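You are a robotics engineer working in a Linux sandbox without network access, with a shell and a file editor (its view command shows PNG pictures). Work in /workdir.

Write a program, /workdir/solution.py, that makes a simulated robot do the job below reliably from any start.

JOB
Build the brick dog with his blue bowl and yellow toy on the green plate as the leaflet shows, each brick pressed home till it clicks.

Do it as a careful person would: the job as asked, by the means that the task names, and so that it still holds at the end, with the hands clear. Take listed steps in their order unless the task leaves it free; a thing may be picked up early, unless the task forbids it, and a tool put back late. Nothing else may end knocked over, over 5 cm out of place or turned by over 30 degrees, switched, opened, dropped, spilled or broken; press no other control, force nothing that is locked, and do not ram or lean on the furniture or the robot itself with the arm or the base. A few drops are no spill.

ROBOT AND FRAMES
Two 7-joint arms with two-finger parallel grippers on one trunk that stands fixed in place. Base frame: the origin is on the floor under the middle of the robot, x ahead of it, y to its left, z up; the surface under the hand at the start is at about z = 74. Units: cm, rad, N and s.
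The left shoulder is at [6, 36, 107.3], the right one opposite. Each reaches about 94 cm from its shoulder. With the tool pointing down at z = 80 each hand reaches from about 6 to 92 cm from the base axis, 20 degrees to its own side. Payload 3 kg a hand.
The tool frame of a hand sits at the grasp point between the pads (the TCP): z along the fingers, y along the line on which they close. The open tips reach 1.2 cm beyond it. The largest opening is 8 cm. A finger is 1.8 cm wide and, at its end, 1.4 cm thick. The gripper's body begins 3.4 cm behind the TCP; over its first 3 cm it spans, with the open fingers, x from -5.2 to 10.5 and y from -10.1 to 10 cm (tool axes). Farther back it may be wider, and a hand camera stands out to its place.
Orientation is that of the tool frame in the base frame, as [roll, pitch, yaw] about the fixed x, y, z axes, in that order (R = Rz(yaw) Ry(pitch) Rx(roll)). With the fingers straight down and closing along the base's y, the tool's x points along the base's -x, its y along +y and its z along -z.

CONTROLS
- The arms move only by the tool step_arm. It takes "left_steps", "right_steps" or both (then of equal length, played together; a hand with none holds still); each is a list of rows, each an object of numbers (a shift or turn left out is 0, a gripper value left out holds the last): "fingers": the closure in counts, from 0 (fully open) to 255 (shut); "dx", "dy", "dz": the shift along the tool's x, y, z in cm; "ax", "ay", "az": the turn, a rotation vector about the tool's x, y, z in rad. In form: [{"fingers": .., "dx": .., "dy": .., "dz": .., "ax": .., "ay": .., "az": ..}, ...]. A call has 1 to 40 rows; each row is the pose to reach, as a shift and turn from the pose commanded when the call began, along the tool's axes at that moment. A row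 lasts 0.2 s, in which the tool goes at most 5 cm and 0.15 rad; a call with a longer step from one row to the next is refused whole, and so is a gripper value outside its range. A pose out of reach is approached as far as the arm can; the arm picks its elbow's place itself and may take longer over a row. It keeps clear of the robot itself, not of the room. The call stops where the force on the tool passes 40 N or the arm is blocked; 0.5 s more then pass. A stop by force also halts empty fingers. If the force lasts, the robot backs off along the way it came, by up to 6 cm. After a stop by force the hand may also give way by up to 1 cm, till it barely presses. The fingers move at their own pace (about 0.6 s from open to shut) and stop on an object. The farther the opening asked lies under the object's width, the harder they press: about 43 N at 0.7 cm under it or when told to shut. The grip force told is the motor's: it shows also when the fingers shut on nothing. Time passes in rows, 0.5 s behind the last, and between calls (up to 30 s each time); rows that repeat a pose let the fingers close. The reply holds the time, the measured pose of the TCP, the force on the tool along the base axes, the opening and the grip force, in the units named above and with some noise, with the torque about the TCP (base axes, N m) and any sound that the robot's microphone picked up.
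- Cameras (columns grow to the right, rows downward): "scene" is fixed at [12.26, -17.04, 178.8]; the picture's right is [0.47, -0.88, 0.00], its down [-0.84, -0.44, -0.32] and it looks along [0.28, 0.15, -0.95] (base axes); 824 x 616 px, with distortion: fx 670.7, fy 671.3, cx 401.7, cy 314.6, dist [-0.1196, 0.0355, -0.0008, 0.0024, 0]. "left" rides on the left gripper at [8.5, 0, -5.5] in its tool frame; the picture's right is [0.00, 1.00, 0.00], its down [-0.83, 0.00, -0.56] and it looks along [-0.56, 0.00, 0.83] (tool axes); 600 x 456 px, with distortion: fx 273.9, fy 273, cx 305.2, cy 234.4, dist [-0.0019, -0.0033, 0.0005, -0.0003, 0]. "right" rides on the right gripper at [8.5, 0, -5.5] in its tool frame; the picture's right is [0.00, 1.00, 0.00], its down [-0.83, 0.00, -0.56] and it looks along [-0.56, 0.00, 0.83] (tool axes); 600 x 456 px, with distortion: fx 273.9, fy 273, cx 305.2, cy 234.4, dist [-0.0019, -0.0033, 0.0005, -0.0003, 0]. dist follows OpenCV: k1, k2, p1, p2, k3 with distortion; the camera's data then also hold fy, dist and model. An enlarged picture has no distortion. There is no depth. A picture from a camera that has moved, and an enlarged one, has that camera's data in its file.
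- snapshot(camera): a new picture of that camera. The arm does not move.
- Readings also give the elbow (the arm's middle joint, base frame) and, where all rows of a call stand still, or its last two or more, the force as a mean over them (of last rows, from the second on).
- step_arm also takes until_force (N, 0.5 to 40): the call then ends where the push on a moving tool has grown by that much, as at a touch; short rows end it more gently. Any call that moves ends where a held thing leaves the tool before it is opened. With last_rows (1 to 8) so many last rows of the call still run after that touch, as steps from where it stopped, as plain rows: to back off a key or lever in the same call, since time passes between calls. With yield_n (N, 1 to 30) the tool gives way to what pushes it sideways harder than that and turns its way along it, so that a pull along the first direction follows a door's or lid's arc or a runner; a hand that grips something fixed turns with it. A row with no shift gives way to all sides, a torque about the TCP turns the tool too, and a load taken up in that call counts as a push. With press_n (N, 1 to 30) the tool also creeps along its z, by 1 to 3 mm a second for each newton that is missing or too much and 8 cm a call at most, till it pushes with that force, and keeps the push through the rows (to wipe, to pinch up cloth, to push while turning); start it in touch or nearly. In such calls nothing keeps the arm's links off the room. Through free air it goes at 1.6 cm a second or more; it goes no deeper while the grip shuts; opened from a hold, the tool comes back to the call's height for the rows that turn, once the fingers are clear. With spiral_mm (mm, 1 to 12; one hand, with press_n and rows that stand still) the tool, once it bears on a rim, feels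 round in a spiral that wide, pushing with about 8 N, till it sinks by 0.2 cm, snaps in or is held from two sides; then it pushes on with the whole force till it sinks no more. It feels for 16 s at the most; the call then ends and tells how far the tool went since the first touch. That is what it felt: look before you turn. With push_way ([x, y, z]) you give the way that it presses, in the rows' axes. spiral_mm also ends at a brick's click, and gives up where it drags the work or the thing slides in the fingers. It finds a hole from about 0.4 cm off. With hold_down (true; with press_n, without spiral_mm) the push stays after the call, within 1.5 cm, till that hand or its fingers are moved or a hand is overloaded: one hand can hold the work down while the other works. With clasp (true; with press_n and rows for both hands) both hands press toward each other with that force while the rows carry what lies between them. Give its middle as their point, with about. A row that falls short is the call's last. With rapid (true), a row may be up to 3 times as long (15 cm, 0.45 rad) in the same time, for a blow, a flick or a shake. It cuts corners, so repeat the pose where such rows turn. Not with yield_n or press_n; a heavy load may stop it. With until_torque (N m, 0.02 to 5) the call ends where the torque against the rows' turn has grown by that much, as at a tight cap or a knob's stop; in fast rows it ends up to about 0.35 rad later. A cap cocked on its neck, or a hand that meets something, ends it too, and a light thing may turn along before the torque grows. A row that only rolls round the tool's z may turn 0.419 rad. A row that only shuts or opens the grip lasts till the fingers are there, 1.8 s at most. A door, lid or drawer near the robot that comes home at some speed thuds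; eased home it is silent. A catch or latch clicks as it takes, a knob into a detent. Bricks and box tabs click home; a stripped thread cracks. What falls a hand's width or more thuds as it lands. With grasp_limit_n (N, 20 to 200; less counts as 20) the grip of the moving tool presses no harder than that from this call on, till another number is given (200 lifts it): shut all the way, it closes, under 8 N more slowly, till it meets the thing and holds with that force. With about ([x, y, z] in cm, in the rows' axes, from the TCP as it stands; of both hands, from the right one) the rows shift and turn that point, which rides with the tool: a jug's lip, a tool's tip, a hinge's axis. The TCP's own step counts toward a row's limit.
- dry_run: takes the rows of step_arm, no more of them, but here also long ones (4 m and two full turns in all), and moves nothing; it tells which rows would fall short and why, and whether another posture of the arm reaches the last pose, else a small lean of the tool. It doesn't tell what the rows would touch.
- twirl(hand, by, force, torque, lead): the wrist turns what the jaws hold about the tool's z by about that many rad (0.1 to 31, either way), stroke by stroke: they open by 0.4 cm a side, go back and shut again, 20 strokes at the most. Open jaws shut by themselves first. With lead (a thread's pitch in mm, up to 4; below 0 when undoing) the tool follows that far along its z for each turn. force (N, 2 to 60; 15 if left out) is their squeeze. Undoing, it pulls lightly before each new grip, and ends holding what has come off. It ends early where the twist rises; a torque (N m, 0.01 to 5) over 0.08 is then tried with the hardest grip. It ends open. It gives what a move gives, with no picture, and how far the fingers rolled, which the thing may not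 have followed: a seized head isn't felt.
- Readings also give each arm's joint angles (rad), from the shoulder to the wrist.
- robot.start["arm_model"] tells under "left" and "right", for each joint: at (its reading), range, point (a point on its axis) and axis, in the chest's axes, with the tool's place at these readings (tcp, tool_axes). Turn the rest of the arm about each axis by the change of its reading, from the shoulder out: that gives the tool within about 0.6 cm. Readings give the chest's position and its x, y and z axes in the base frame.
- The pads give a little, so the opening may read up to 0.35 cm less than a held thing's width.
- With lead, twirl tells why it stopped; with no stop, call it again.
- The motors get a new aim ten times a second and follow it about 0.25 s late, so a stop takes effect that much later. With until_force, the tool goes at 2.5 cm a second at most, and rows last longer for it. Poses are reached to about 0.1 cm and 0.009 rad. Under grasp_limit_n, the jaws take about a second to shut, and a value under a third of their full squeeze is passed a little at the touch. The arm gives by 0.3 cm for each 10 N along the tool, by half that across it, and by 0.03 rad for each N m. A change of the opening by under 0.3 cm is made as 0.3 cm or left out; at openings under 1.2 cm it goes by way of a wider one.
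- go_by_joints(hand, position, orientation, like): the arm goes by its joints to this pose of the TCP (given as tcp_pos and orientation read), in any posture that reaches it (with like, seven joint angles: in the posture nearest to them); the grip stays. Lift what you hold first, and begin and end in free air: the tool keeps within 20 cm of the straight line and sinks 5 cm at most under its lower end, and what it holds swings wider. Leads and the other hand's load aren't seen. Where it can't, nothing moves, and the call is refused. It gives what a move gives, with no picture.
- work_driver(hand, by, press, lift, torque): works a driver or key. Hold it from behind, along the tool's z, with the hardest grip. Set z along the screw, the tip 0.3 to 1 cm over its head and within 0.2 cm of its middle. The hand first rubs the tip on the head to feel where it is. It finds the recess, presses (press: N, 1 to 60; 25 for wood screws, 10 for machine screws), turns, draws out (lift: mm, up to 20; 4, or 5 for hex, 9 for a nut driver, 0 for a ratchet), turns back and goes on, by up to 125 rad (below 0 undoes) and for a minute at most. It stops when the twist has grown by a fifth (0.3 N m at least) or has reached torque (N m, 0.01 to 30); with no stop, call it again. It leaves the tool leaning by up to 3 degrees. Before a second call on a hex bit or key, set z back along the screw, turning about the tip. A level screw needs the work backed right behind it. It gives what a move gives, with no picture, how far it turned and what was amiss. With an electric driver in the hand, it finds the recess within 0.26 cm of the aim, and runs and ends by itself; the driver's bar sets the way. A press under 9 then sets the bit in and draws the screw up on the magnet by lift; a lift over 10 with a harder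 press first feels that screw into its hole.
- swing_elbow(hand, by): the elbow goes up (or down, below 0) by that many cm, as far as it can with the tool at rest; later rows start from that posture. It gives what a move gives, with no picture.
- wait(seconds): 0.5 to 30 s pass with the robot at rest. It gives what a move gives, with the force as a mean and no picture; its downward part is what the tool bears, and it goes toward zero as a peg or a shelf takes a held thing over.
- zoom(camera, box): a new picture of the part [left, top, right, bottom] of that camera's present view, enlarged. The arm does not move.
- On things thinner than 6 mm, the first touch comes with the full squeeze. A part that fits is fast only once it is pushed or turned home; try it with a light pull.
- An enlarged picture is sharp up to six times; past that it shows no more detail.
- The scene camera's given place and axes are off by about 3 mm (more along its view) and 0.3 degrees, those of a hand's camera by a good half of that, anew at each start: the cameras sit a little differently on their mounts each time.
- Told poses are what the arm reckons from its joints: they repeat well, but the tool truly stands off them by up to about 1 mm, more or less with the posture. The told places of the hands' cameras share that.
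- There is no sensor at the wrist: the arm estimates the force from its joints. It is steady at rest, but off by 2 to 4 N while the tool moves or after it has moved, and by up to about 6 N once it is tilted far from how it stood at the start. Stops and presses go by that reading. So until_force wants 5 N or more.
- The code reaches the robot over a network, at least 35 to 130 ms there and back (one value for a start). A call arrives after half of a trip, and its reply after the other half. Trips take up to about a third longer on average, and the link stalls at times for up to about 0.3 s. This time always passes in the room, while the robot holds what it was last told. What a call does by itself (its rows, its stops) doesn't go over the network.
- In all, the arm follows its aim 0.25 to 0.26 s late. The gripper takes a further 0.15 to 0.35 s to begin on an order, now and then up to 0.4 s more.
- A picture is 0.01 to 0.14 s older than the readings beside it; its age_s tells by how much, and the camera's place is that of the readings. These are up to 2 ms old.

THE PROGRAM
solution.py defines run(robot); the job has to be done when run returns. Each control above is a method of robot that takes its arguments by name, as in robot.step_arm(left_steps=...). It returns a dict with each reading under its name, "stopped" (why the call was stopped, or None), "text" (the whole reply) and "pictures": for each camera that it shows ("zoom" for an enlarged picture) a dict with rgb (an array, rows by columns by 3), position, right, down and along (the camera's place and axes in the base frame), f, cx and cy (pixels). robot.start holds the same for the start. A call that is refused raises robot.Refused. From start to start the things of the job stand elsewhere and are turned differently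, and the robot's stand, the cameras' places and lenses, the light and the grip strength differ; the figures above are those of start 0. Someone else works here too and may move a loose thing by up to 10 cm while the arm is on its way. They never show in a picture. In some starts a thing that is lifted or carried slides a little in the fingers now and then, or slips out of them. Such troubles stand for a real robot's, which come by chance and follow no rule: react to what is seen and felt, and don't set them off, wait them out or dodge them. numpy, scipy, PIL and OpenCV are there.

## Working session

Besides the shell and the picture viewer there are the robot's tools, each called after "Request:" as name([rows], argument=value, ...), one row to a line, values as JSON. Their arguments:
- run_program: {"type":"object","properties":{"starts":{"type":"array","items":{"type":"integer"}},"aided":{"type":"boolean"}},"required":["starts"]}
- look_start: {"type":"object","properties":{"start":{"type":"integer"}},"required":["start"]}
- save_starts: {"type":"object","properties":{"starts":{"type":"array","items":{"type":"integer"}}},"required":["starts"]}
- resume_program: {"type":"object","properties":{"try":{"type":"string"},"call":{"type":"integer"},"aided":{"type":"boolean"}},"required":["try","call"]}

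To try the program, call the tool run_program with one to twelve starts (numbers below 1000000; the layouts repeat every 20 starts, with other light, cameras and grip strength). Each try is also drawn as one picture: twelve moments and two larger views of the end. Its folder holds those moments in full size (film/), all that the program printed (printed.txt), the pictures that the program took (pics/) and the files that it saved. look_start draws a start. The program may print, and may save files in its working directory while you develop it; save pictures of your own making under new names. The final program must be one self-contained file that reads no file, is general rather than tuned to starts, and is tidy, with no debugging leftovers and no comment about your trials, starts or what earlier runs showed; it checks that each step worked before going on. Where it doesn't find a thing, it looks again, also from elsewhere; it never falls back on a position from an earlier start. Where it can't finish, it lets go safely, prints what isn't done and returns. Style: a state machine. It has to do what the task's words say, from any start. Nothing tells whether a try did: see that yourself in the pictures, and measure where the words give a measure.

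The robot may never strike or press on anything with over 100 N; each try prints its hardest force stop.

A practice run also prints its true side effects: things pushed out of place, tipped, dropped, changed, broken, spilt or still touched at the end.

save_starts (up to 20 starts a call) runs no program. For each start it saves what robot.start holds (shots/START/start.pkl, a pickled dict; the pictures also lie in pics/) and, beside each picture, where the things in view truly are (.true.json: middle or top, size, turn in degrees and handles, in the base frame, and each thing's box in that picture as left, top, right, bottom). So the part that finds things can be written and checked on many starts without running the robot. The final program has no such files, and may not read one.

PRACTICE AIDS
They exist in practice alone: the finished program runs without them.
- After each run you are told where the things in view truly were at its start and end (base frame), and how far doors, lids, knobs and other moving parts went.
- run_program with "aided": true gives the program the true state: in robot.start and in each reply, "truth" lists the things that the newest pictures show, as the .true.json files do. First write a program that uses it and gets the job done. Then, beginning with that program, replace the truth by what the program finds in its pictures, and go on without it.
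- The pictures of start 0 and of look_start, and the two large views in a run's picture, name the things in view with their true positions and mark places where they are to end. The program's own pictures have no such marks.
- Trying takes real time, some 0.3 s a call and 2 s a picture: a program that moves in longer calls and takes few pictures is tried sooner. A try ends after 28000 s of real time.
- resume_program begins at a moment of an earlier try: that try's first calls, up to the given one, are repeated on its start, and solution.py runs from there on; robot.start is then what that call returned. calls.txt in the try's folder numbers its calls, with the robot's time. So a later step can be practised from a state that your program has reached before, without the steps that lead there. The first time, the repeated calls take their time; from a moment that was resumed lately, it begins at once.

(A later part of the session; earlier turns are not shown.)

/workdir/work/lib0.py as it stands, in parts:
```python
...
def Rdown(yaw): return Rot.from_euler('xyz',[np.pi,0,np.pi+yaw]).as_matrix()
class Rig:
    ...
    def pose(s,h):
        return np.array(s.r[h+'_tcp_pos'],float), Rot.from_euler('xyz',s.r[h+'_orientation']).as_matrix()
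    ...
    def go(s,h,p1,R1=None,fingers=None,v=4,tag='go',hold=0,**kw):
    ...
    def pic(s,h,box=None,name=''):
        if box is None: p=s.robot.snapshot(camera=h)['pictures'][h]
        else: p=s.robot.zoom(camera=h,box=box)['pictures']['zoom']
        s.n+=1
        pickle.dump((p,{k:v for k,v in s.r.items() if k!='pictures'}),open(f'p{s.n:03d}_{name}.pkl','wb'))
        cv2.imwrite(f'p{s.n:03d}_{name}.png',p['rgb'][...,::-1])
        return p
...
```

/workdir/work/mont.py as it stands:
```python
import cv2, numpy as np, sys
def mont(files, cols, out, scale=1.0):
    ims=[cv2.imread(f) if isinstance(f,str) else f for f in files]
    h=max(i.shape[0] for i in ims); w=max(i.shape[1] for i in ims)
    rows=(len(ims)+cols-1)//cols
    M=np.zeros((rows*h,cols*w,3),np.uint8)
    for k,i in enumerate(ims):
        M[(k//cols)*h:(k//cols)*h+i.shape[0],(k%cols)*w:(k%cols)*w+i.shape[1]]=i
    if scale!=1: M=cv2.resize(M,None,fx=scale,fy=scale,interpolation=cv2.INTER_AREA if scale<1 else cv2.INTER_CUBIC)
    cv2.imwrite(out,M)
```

```bash
cd /workdir
cd work; cat > truth.py <<'E'
import json,numpy as np
def things(i):
    T={}
    for c in ['scene','left','right']:
        for t in json.load(open(f'/workdir/shots/{i}/pics/000_{c}.true.json'))['things']:
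            T[(t['name'],tuple(t['centre']))]=t
    return list(T.values())
E
python3 -c "
from truth import *
import cv2
im=np.full((500,1000,3),255,np.uint8)
def px(p): return (int(450-p[1]*6),int(490-p[0]*6))
for s in (36,-36):
    for r in (28,76,80): cv2.circle(im,px((6,s)),r*6,(200,200,200))
gaps=[]
for i in range(20):
    T=things(i)
    polys=[]
    for t in T:
        c=t['centre']
        if t['name']=='leaflet': continue
        polys.append(cv2.boxPoints(((c[0],c[1]),(t['size'][0],t['size'][1]),t['yaw'])))
        dl=np.hypot(c[0]-6,c[1]-36);dr=np.hypot(c[0]-6,c[1]+36)
        cv2.circle(im,px(c),4,(0,160,0) if 'green' in t['name'] else (0,0,0),-1)
        if not(29<dl<76 or 29<dr<76): print(i,t['name'],c,round(dl,1),round(dr,1))
        if 'green' in t['name']: pl=(round(dl),round(dr))
    D=np.array([[min(min(-cv2.pointPolygonTest(a,tuple(map(float,p)),True) for p in b),min(-cv2.pointPolygonTest(b,tuple(map(float,p)),True) for p in a)) if a is not b else 99 for b in polys] for a in polys])
    gaps.append((i,pl,round(D[1:,1:].min(),1),round(D[0].min(),1)))
print(gaps)
cv2.imwrite('m0.png',im)
"
```

```text
0 black two-by-two building plate [30.4, 38.4, 74.5] 24.5 78.3
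2 white two-by-two brick [32.5, -47.6, 75.2] 87.7 28.9
2 red two-by-two building plate [33.8, -41.9, 74.5] 82.7 28.4
6 brown two-by-four brick [33.5, -37.8, 75.2] 78.8 27.6
13 blue two-by-two brick [33.1, -37.8, 75.2] 78.6 27.2
14 white two-by-two brick [28.1, -52.4, 75.2] 91.1 27.5
15 brown two-by-four brick [28.7, -53.8, 75.2] 92.6 28.8
17 blue two-by-two brick [31.2, -39.4, 75.2] 79.5 25.4
[(0, (66, 39), np.float64(3.1), np.float64(2.7)), (1, (68, 38), np.float64(3.9), np.float64(5.8)), (2, (70, 42), np.float64(2.5), np.float64(5.2)), (3, (62, 48), np.float64(2.7), np.float64(3.0)), (4, (60, 63), np.float64(2.8), np.float64(3.2)), (5, (62, 51), np.float64(2.3), np.float64(3.2)), (6, (66, 46), np.float64(2.0), np.float64(1.9)), (7, (67, 59), np.float64(1.8), np.float64(1.9)), (8, (61, 43), np.float64(2.8), np.float64(3.1)), (9, (63, 59), np.float64(2.4), np.float64(3.8)), (10, (78, 60), np.float64(1.9), np.float64(5.3)), (11, (76, 36), np.float64(2.7), np.float64(2.3)), (12, (83, 58), np.float64(2.9), np.float64(3.2)), (13, (65, 45), np.float64(3.6), np.float64(5.0)), (14, (79, 44), np.float64(3.5), np.float64(3.1)), (15, (64, 39), np.float64(3.7), np.float64(2.9)), (16, (70, 47), np.float64(2.8), np.float64(3.3)), (17, (64, 40), np.float64(2.3), np.float64(2.6)), (18, (65, 46), np.float64(2.0), np.float64(2.6)), (19, (72, 57), np.float64(1.9), np.float64(4.8))]
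```

View /workdir/work/m0.png

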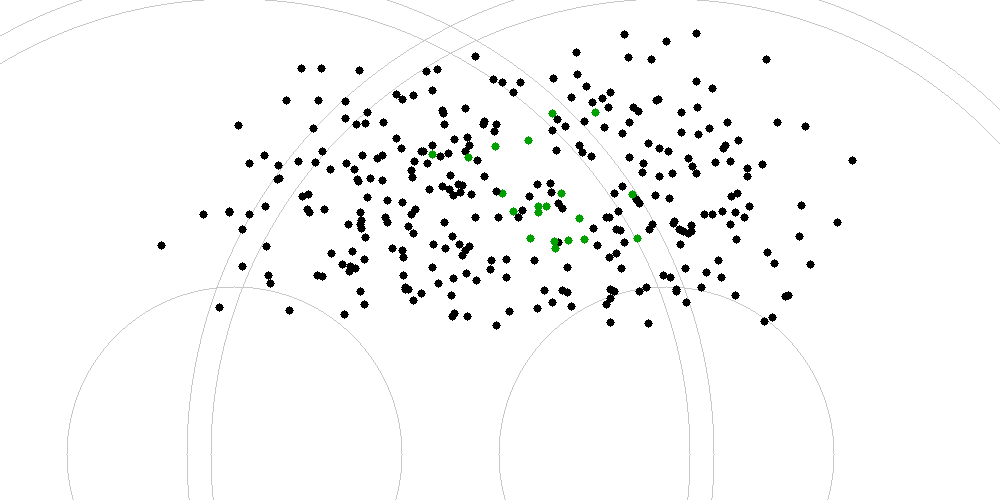

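```bash
cd /workdir; cat work/lib0.py > solution.py; cat >> solution.py <<'E'
def row(p0,R0,p1,R1):
    return dict(zip(['dx','dy','dz','ax','ay','az'],map(float,np.r_[R0.T@(np.array(p1)-p0),Rot.from_matrix(R0.T@R1).as_rotvec()])))
def run(robot):
    g=Rig(robot)
    t=time.time(); print('T0',t)
    g.go('left',[45,40,95],Rdown(0)); print('real',time.time()-t); t=time.time()
    g.go('right',[45,-50,95],Rdown(0)); print('real',time.time()-t); t=time.time()
    h='left'
    p0,R0=g.pose(h)
    first=True
    for (x,y) in [(30.4,38.4),(32,36),(34,36),(36,36),(28,22),(28,50),(82,36),(85,36)]:
        for yaw in [-170,-135,-90,-45,0,45,90]:
            R=Rdown(np.radians(yaw))
            rows=[row(p0,R0,p0,R),row(p0,R0,[x,y,92],R),row(p0,R0,[x,y,83],R),row(p0,R0,[x,y,75.3],R)]
            r=robot.dry_run(left_steps=rows)
            if first: print({k:v for k,v in r.items()}); first=False
            print(x,y,yaw,r['text'].replace('\n',' | ')[:400])
    print('real',time.time()-t); t=time.time()
    robot.wait(seconds=5);print('real wait5',time.time()-t); t=time.time()
    robot.snapshot(camera='left');print('real snap',time.time()-t); t=time.time()
    robot.zoom(camera='left',box=[100,100,300,252]);print('real zoom',time.time()-t); t=time.time()
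    print('T1',t)
E
```

```text
(no output)
```

Request:
run_program(starts=[0,20])

```text
start 0: the program ran to its end; ended at 13 s after 61 calls; force stops 0; side effects: none; picture: runs/006_start0/film.png
truly, at the start (base frame, cm): green base plate middle [41.6, -19.8, 74.5], turned 94.0 degrees; white two-by-two brick middle [30.9, -26.1, 75.2], turned 114.0 degrees; white two-by-two brick middle [56.5, 4.5, 75.2], turned -66.0 degrees; blue two-by-two brick middle [35.7, -35.5, 75.2], turned -54.0 degrees; yellow two-by-two brick middle [33.8, 7.5, 75.2], turned 35.0 degrees; brown two-by-eight building plate middle [30.3, -14.6, 74.5], turned -77.0 degrees; orange two-by-two building plate middle [46.5, 36.8, 74.5], turned -29.0 degrees; brown two-by-four brick middle [52.7, -41.0, 75.2], turned -22.0 degrees; white two-by-two brick middle [51.1, -16.7, 75.2], turned 38.0 degrees; brown two-by-two brick middle [51.8, 28.8, 75.2], turned -171.0 degrees; black two-by-two building plate middle [30.4, 38.4, 74.5], turned -2.0 degrees; red two-by-two building plate middle [69.3, -21.3, 74.5], turned -107.0 degrees; brown one-by-two brick middle [36.9, 15.8, 75.2], turned 15.0 degrees; beige two-by-three brick middle [55.3, 12.1, 75.2], turned 47.0 degrees; white one-by-two building plate middle [63.8, -30.5, 74.5], turned 99.0 degrees; black one-by-two building plate middle [56.4, 21.2, 74.5], turned 36.0 degrees
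truly, at the end (base frame, cm): green base plate middle [41.6, -19.8, 74.5], turned 94.0 degrees; white two-by-two brick middle [30.9, -26.1, 75.2], turned 114.0 degrees; white two-by-two brick middle [56.5, 4.5, 75.2], turned -66.0 degrees; blue two-by-two brick middle [35.7, -35.5, 75.2], turned -54.0 degrees; yellow two-by-two brick middle [33.8, 7.5, 75.2], turned 35.0 degrees; brown two-by-eight building plate middle [30.3, -14.6, 74.5], turned -77.0 degrees; orange two-by-two building plate middle [46.5, 36.8, 74.5], turned -29.0 degrees; brown two-by-four brick middle [52.7, -41.0, 75.2], turned -22.0 degrees; white two-by-two brick middle [51.1, -16.7, 75.2], turned 38.0 degrees; brown two-by-two brick middle [51.8, 28.8, 75.2], turned -171.0 degrees; black two-by-two building plate middle [30.4, 38.4, 74.5], turned -2.0 degrees; red two-by-two building plate middle [69.3, -21.3, 74.5], turned -107.0 degrees; brown one-by-two brick middle [36.9, 15.8, 75.2], turned 15.0 degrees; beige two-by-three brick middle [55.3, 12.1, 75.2], turned 47.0 degrees; white one-by-two building plate middle [63.8, -30.5, 74.5], turned 99.0 degrees; black one-by-two building plate middle [56.4, 21.2, 74.5], turned 36.0 degrees
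 and 0.0 rad; another posture of the arm reaches the last pose)
30.4 38.4 90 left hand would fall short: row 2, 3, 4 (row 2: joint 4 at its end (1 is at the shoulder); short by 0.8 cm and 0.0 rad; another posture of the arm reaches the last pose)
32 36 -170 left hand would fall short: row 2, 3, 4 (row 2: the arm would meet the robot's body; short by 0.6 cm and 0.0 rad; another posture of the arm reaches the last pose)
32 36 -135 every row is in reach
32 36 -90 every row is in reach
32 36 -45 every row is in reach
32 36 0 every row is in reach
32 36 45 every row is in reach
32 36 90 every row is in reach
34 36 -170 left hand would fall short: row 4 (row 4: joint 4 at its end (1 is at the shoulder); short by 5.3 cm and 0.0 rad; another posture of the arm reaches the last pose)
34 36 -135 every row is in reach
34 36 -90 every row is in reach
34 36 -45 every row is in reach
34 36 0 every row is in reach
34 36 45 every row is in reach
34 36 90 every row is in reach
36 36 -170 every row is in reach
36 36 -135 every row is in reach
36 36 -90 every row is in reach
36 36 -45 every row is in reach
36 36 0 every row is in reach
36 36 45 every row is in reach
36 36 90 every row is in reach
28 22 -170 every row is in reach
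28 22 -135 every row is in reach
28 22 -90 every row is in reach
28 22 -45 every row is in reach
28 22 0 every row is in reach
28 22 45 every row is in reach
28 22 90 every row is in reach
28 50 -170 left hand would fall short: row 2, 3, 4 (row 2: the arm would meet the robot's body; short by 0.9 cm and 0.0 rad; another posture of the arm reaches the last pose)
28 50 -135 left hand would fall short: row 2, 3, 4 (row 2: the arm would meet the robot's body; short by 0.9 cm and 0.0 rad; another posture of the arm reaches the last pose)
28 50 -90 every row is in reach
28 50 -45 every row is in reach
28 50 0 every row is in reach
28 50 45 every row is in reach
28 50 90 every row is in reach
82 36 -170 every row is in reach
82 36 -135 every row is in reach
82 36 -90 every row is in reach
82 36 -45 every row is in reach
82 36 0 every row is in reach
82 36 45 every row is in reach
82 36 90 every row is in reach
85 36 -170 every row is in reach
85 36 -135 every row is in reach
85 36 -90 every row is in reach
85 36 -45 every row is in reach
85 36 0 every row is in reach
85 36 45 every row is in reach
85 36 90 every row is in reach
real 49.57416605949402
real wait5 6.788044214248657
real snap 1.331380844116211
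real zoom 0.7511229515075684
T1 1798352878.6088114

start 20: the program ran to its end; ended at 12 s after 61 calls; force stops 0; side effects: none; picture: runs/006_start20/film.png
truly, at the start (base frame, cm): green base plate middle [41.6, -19.8, 74.5], turned 94.0 degrees; white two-by-two brick middle [30.9, -26.1, 75.2], turned 114.0 degrees; white two-by-two brick middle [56.5, 4.5, 75.2], turned -66.0 degrees; blue two-by-two brick middle [35.7, -35.5, 75.2], turned -54.0 degrees; yellow two-by-two brick middle [33.8, 7.5, 75.2], turned 35.0 degrees; brown two-by-eight building plate middle [30.3, -14.6, 74.5], turned -77.0 degrees; orange two-by-two building plate middle [46.5, 36.8, 74.5], turned -29.0 degrees; brown two-by-four brick middle [52.7, -41.0, 75.2], turned -22.0 degrees; white two-by-two brick middle [51.1, -16.7, 75.2], turned 38.0 degrees; brown two-by-two brick middle [51.8, 28.8, 75.2], turned -171.0 degrees; black two-by-two building plate middle [30.4, 38.4, 74.5], turned -2.0 degrees; red two-by-two building plate middle [69.3, -21.3, 74.5], turned -107.0 degrees; brown one-by-two brick middle [36.9, 15.8, 75.2], turned 15.0 degrees; beige two-by-three brick middle [55.3, 12.1, 75.2], turned 47.0 degrees; white one-by-two building plate middle [63.8, -30.5, 74.5], turned 99.0 degrees; black one-by-two building plate middle [56.4, 21.2, 74.5], turned 36.0 degrees
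truly, at the end (base frame, cm): green base plate middle [41.6, -19.8, 74.5], turned 94.0 degrees; white two-by-two brick middle [30.9, -26.1, 75.2], turned 114.0 degrees; white two-by-two brick middle [56.5, 4.5, 75.2], turned -66.0 degrees; blue two-by-two brick middle [35.7, -35.5, 75.2], turned -54.0 degrees; yellow two-by-two brick middle [33.8, 7.5, 75.2], turned 35.0 degrees; brown two-by-eight building plate middle [30.3, -14.6, 74.5], turned -77.0 degrees; orange two-by-two building plate middle [46.5, 36.8, 74.5], turned -29.0 degrees; brown two-by-four brick middle [52.7, -41.0, 75.2], turned -22.0 degrees; white two-by-two brick middle [51.1, -16.7, 75.2], turned 38.0 degrees; brown two-by-two brick middle [51.8, 28.8, 75.2], turned -171.0 degrees; black two-by-two building plate middle [30.4, 38.4, 74.5], turned -2.0 degrees; red two-by-two building plate middle [69.3, -21.3, 74.5], turned -107.0 degrees; brown one-by-two brick middle [36.9, 15.8, 75.2], turned 15.0 degrees; beige two-by-three brick middle [55.3, 12.1, 75.2], turned 47.0 degrees; white one-by-two building plate middle [63.8, -30.5, 74.5], turned 99.0 degrees; black one-by-two building plate middle [56.4, 21.2, 74.5], turned 36.0 degrees
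0.0 rad; another posture of the arm reaches the last pose)
30.4 38.4 90 left hand would fall short: row 2, 3, 4 (row 2: joint 2, 4 at its end (1 is at the shoulder); short by 0.6 cm and 0.0 rad; another posture of the arm reaches the last pose)
32 36 -170 left hand would fall short: row 2, 3, 4 (row 2: the arm would meet the robot's body; short by 0.7 cm and 0.0 rad; another posture of the arm reaches the last pose)
32 36 -135 every row is in reach
32 36 -90 every row is in reach
32 36 -45 every row is in reach
32 36 0 every row is in reach
32 36 45 every row is in reach
32 36 90 every row is in reach
34 36 -170 left hand would fall short: row 4 (row 4: joint 4 at its end (1 is at the shoulder); short by 5.4 cm and 0.0 rad; another posture of the arm reaches the last pose)
34 36 -135 every row is in reach
34 36 -90 every row is in reach
34 36 -45 every row is in reach
34 36 0 every row is in reach
34 36 45 every row is in reach
34 36 90 every row is in reach
36 36 -170 every row is in reach
36 36 -135 every row is in reach
36 36 -90 every row is in reach
36 36 -45 every row is in reach
36 36 0 every row is in reach
36 36 45 every row is in reach
36 36 90 every row is in reach
28 22 -170 every row is in reach
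28 22 -135 every row is in reach
28 22 -90 every row is in reach
28 22 -45 every row is in reach
28 22 0 every row is in reach
28 22 45 every row is in reach
28 22 90 every row is in reach
28 50 -170 left hand would fall short: row 2, 3, 4 (row 2: the arm would meet the robot's body; short by 1.0 cm and 0.0 rad; another posture of the arm reaches the last pose)
28 50 -135 left hand would fall short: row 2, 3, 4 (row 2: the arm would meet the robot's body; short by 1.0 cm and 0.0 rad; another posture of the arm reaches the last pose)
28 50 -90 every row is in reach
28 50 -45 every row is in reach
28 50 0 every row is in reach
28 50 45 every row is in reach
28 50 90 every row is in reach
82 36 -170 every row is in reach
82 36 -135 every row is in reach
82 36 -90 every row is in reach
82 36 -45 every row is in reach
82 36 0 every row is in reach
82 36 45 every row is in reach
82 36 90 every row is in reach
85 36 -170 every row is in reach
85 36 -135 every row is in reach
85 36 -90 every row is in reach
85 36 -45 every row is in reach
85 36 0 every row is in reach
85 36 45 every row is in reach
85 36 90 every row is in reach
real 49.46326279640198
real wait5 6.7191033363342285
real snap 1.3893284797668457
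real zoom 0.7412087917327881
T1 1798352878.3435326
```

```bash
cd /workdir; head -12 runs/006_start0/printed.txt | grep -v '^go' | cut -c1-500; grep '^30.4' runs/006_start0/printed.txt | cut -c1-200
```

```text
T0 1798352814.6562955
real 3.2708346843719482
real 2.236790895462036
{'stopped': None, 'text': "left hand would fall short: row 2, 3, 4 (row 2: the arm would meet the robot's body; short by 2.0 cm and 0.0 rad; another posture of the arm reaches the last pose)", 'left hand would fall short': "row 2, 3, 4 (row 2: the arm would meet the robot's body; short by 2.0 cm and 0.0 rad; another posture of the arm reaches the last pose)", 'pictures': {}}
30.4 38.4 -170 left hand would fall short: row 2, 3, 4 (row 2: the arm would meet the robot's body; short by 2.0 cm and 0.0 rad; another posture of the arm reaches the last pose)
30.4 38.4 -135 left hand would fall short: row 2, 3, 4 (row 2: the arm would meet the robot's body; short by 2.0 cm and 0.0 rad; another posture of the arm reaches the last pose)
30.4 38.4 -90 left hand would fall short: row 2, 3, 4 (row 2: the arm would meet the robot's body; short by 2.0 cm and 0.0 rad; another posture of the arm reaches the last pose)
30.4 38.4 -45 left hand would fall short: row 2, 3, 4 (row 2: the arm would meet the robot's body; short by 2.0 cm and 0.0 rad; another posture of the arm reaches the last pose)
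30.4 38.4 0 left hand would fall short: row 2, 3, 4 (row 2: joint 4 at its end (1 is at the shoulder); short by 0.8 cm and 0.0 rad; another posture of the arm reaches the last pose)
30.4 38.4 45 left hand would fall short: row 2, 3, 4 (row 2: joint 4 at its end (1 is at the shoulder); short by 0.8 cm and 0.0 rad; another posture of the arm reaches the last pose)
30.4 38.4 -170 left hand would fall short: row 2, 3, 4 (row 2: the arm would meet the robot's body; short by 2.0 cm and 0.0 rad; another posture of the arm reaches the last pose)
30.4 38.4 -135 left hand would fall short: row 2, 3, 4 (row 2: the arm would meet the robot's body; short by 2.0 cm and 0.0 rad; another posture of the arm reaches the last pose)
30.4 38.4 -90 left hand would fall short: row 2, 3, 4 (row 2: the arm would meet the robot's body; short by 2.0 cm and 0.0 rad; another posture of the arm reaches the last pose)
30.4 38.4 -45 left hand would fall short: row 2, 3, 4 (row 2: the arm would meet the robot's body; short by 2.0 cm and 0.0 rad; another posture of the arm reaches the last pose)
30.4 38.4 0 left hand would fall short: row 2, 3, 4 (row 2: joint 4 at its end (1 is at the shoulder); short by 0.8 cm and 0.0 rad; another posture of the arm reaches the last pose)
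30.4 38.4 45 left hand would fall short: row 2, 3, 4 (row 2: joint 4 at its end (1 is at the shoulder); short by 0.8 cm and 0.0 rad; another posture of the arm reaches the last pose)
30.4 38.4 90 left hand would fall short: row 2, 3, 4 (row 2: joint 4 at its end (1 is at the shoulder); short by 0.8 cm and 0.0 rad; another posture of the arm reaches the last pose)
```

```bash
cd /workdir
cd work; python3 -c "
from mont import mont;import glob
d='../runs/005_start0/'
f=sorted(glob.glob(d+'p*overfull.png'))
mont(f[:16],4,'m0.png',0.6)
f=sorted(glob.glob(d+'p*hover.png'))
mont([f[i] for i in (2,3,4,5,6,10,11,12,13,14,15,16)],4,'m1.png',0.7)
"
```

```text
(no output)
```

View /workdir/work/m0.png

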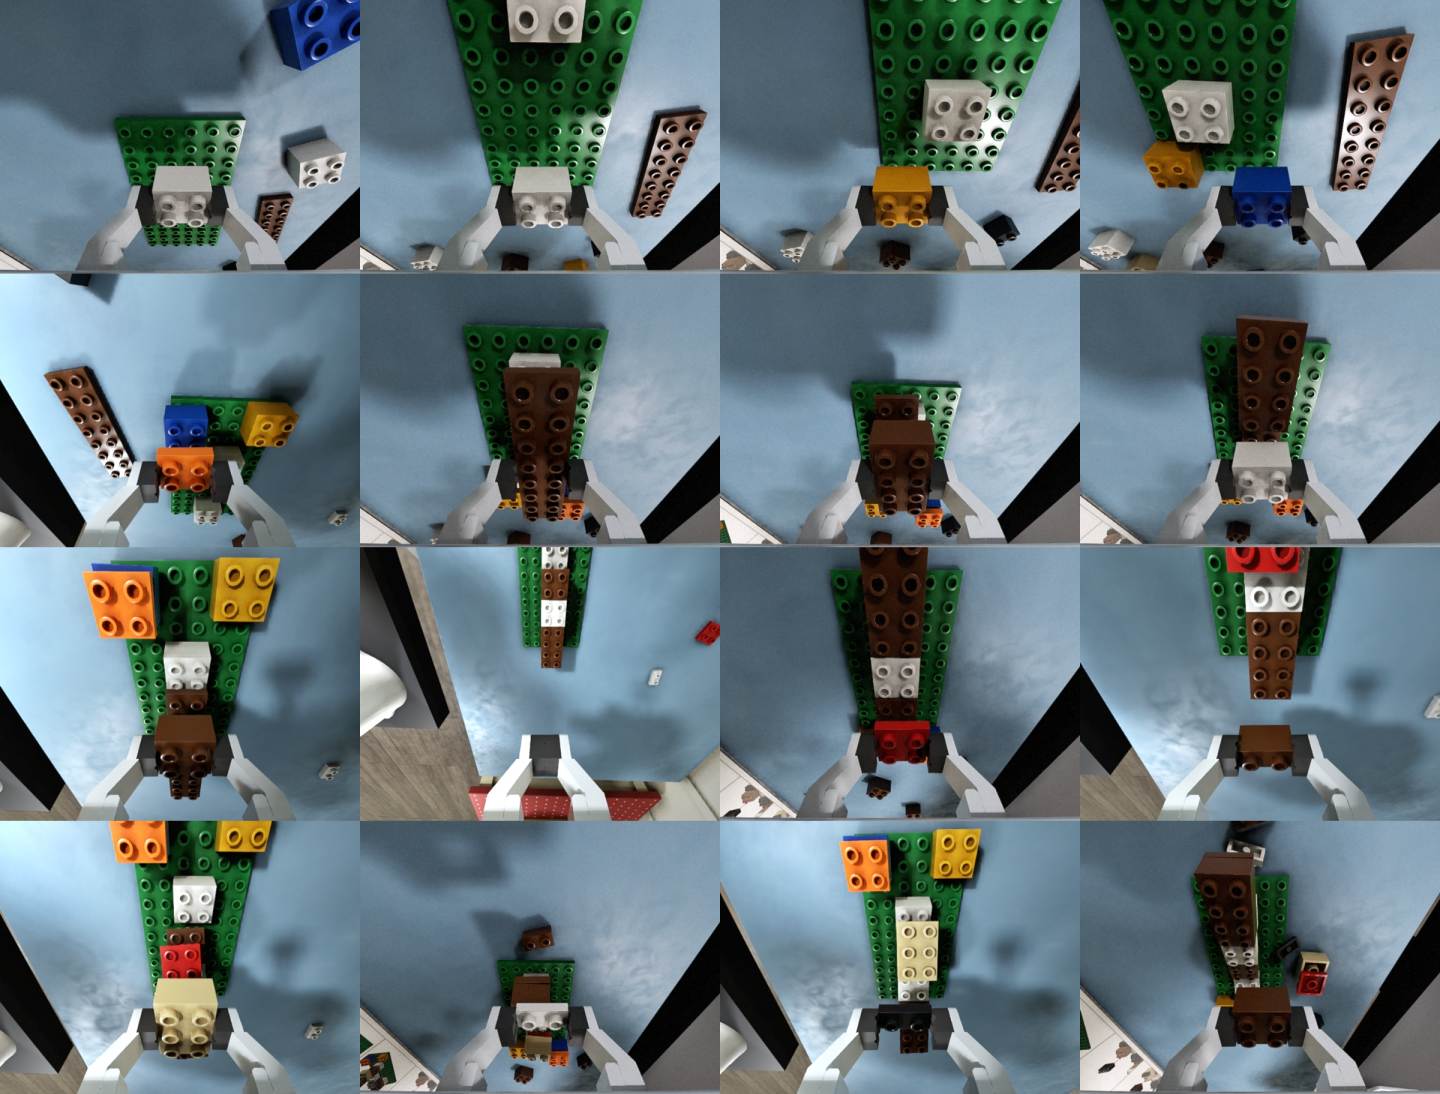

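View /workdir/work/m1.png

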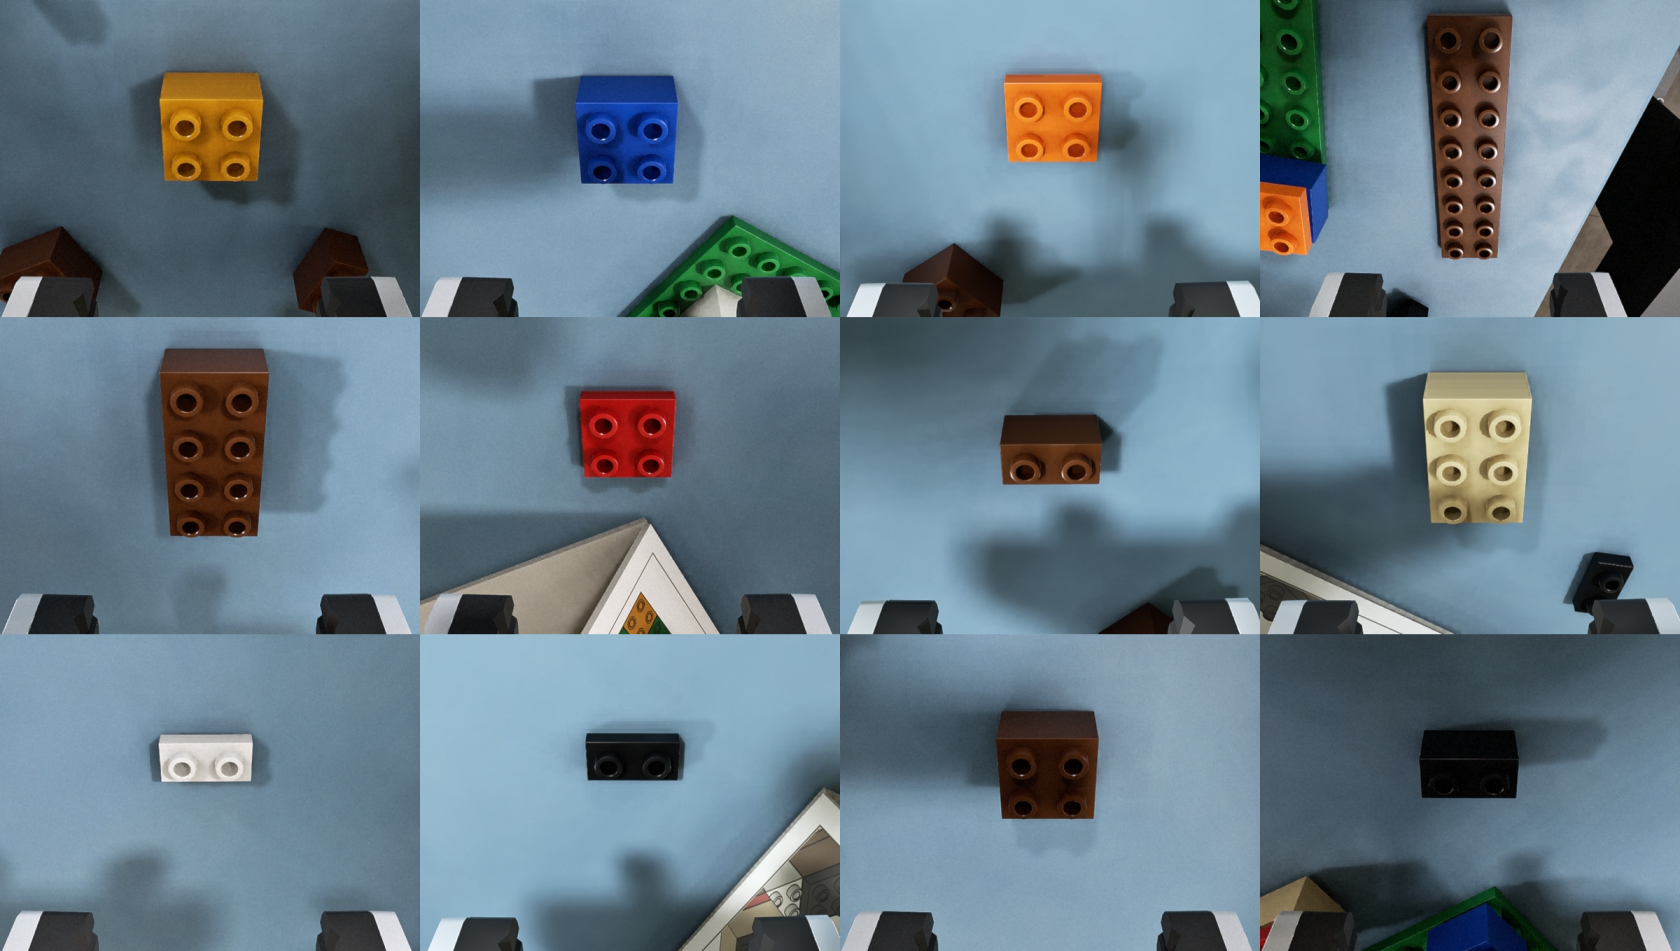

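```bash
cd /workdir; cat work/lib0.py > solution.py; cat >> solution.py <<'E'
def rows(g,h,p1,R1,n):
    p0,R0=g.pose(h)
    d=R0.T@(np.array(p1)-p0); w=Rot.from_matrix(R0.T@R1).as_rotvec()
    return [dict(zip(['dx','dy','dz','ax','ay','az'],map(float,np.r_[d*k/n,w*k/n]))) for k in range(1,n+1)]
def run(robot):
    g=Rig(robot)
    g.show=lambda *a:None
    for yl,yr in [(42,-54),(10,-22)]:
        g.r=robot.step_arm(left_steps=rows(g,'left',[38,yl,108],Rdown(0),12),right_steps=rows(g,'right',[38,yr,108],Rdown(0),12))
        g.pic('left',None,'sv');g.pic('right',None,'sv')
        for h in ('left','right'):
            for x in (0,150,300):
                for y in (0,110):
                    g.pic(h,[x,y,x+300,y+228],'zm')
    g.pic('scene',None,'scene')
E
```

```text
(no output)
```

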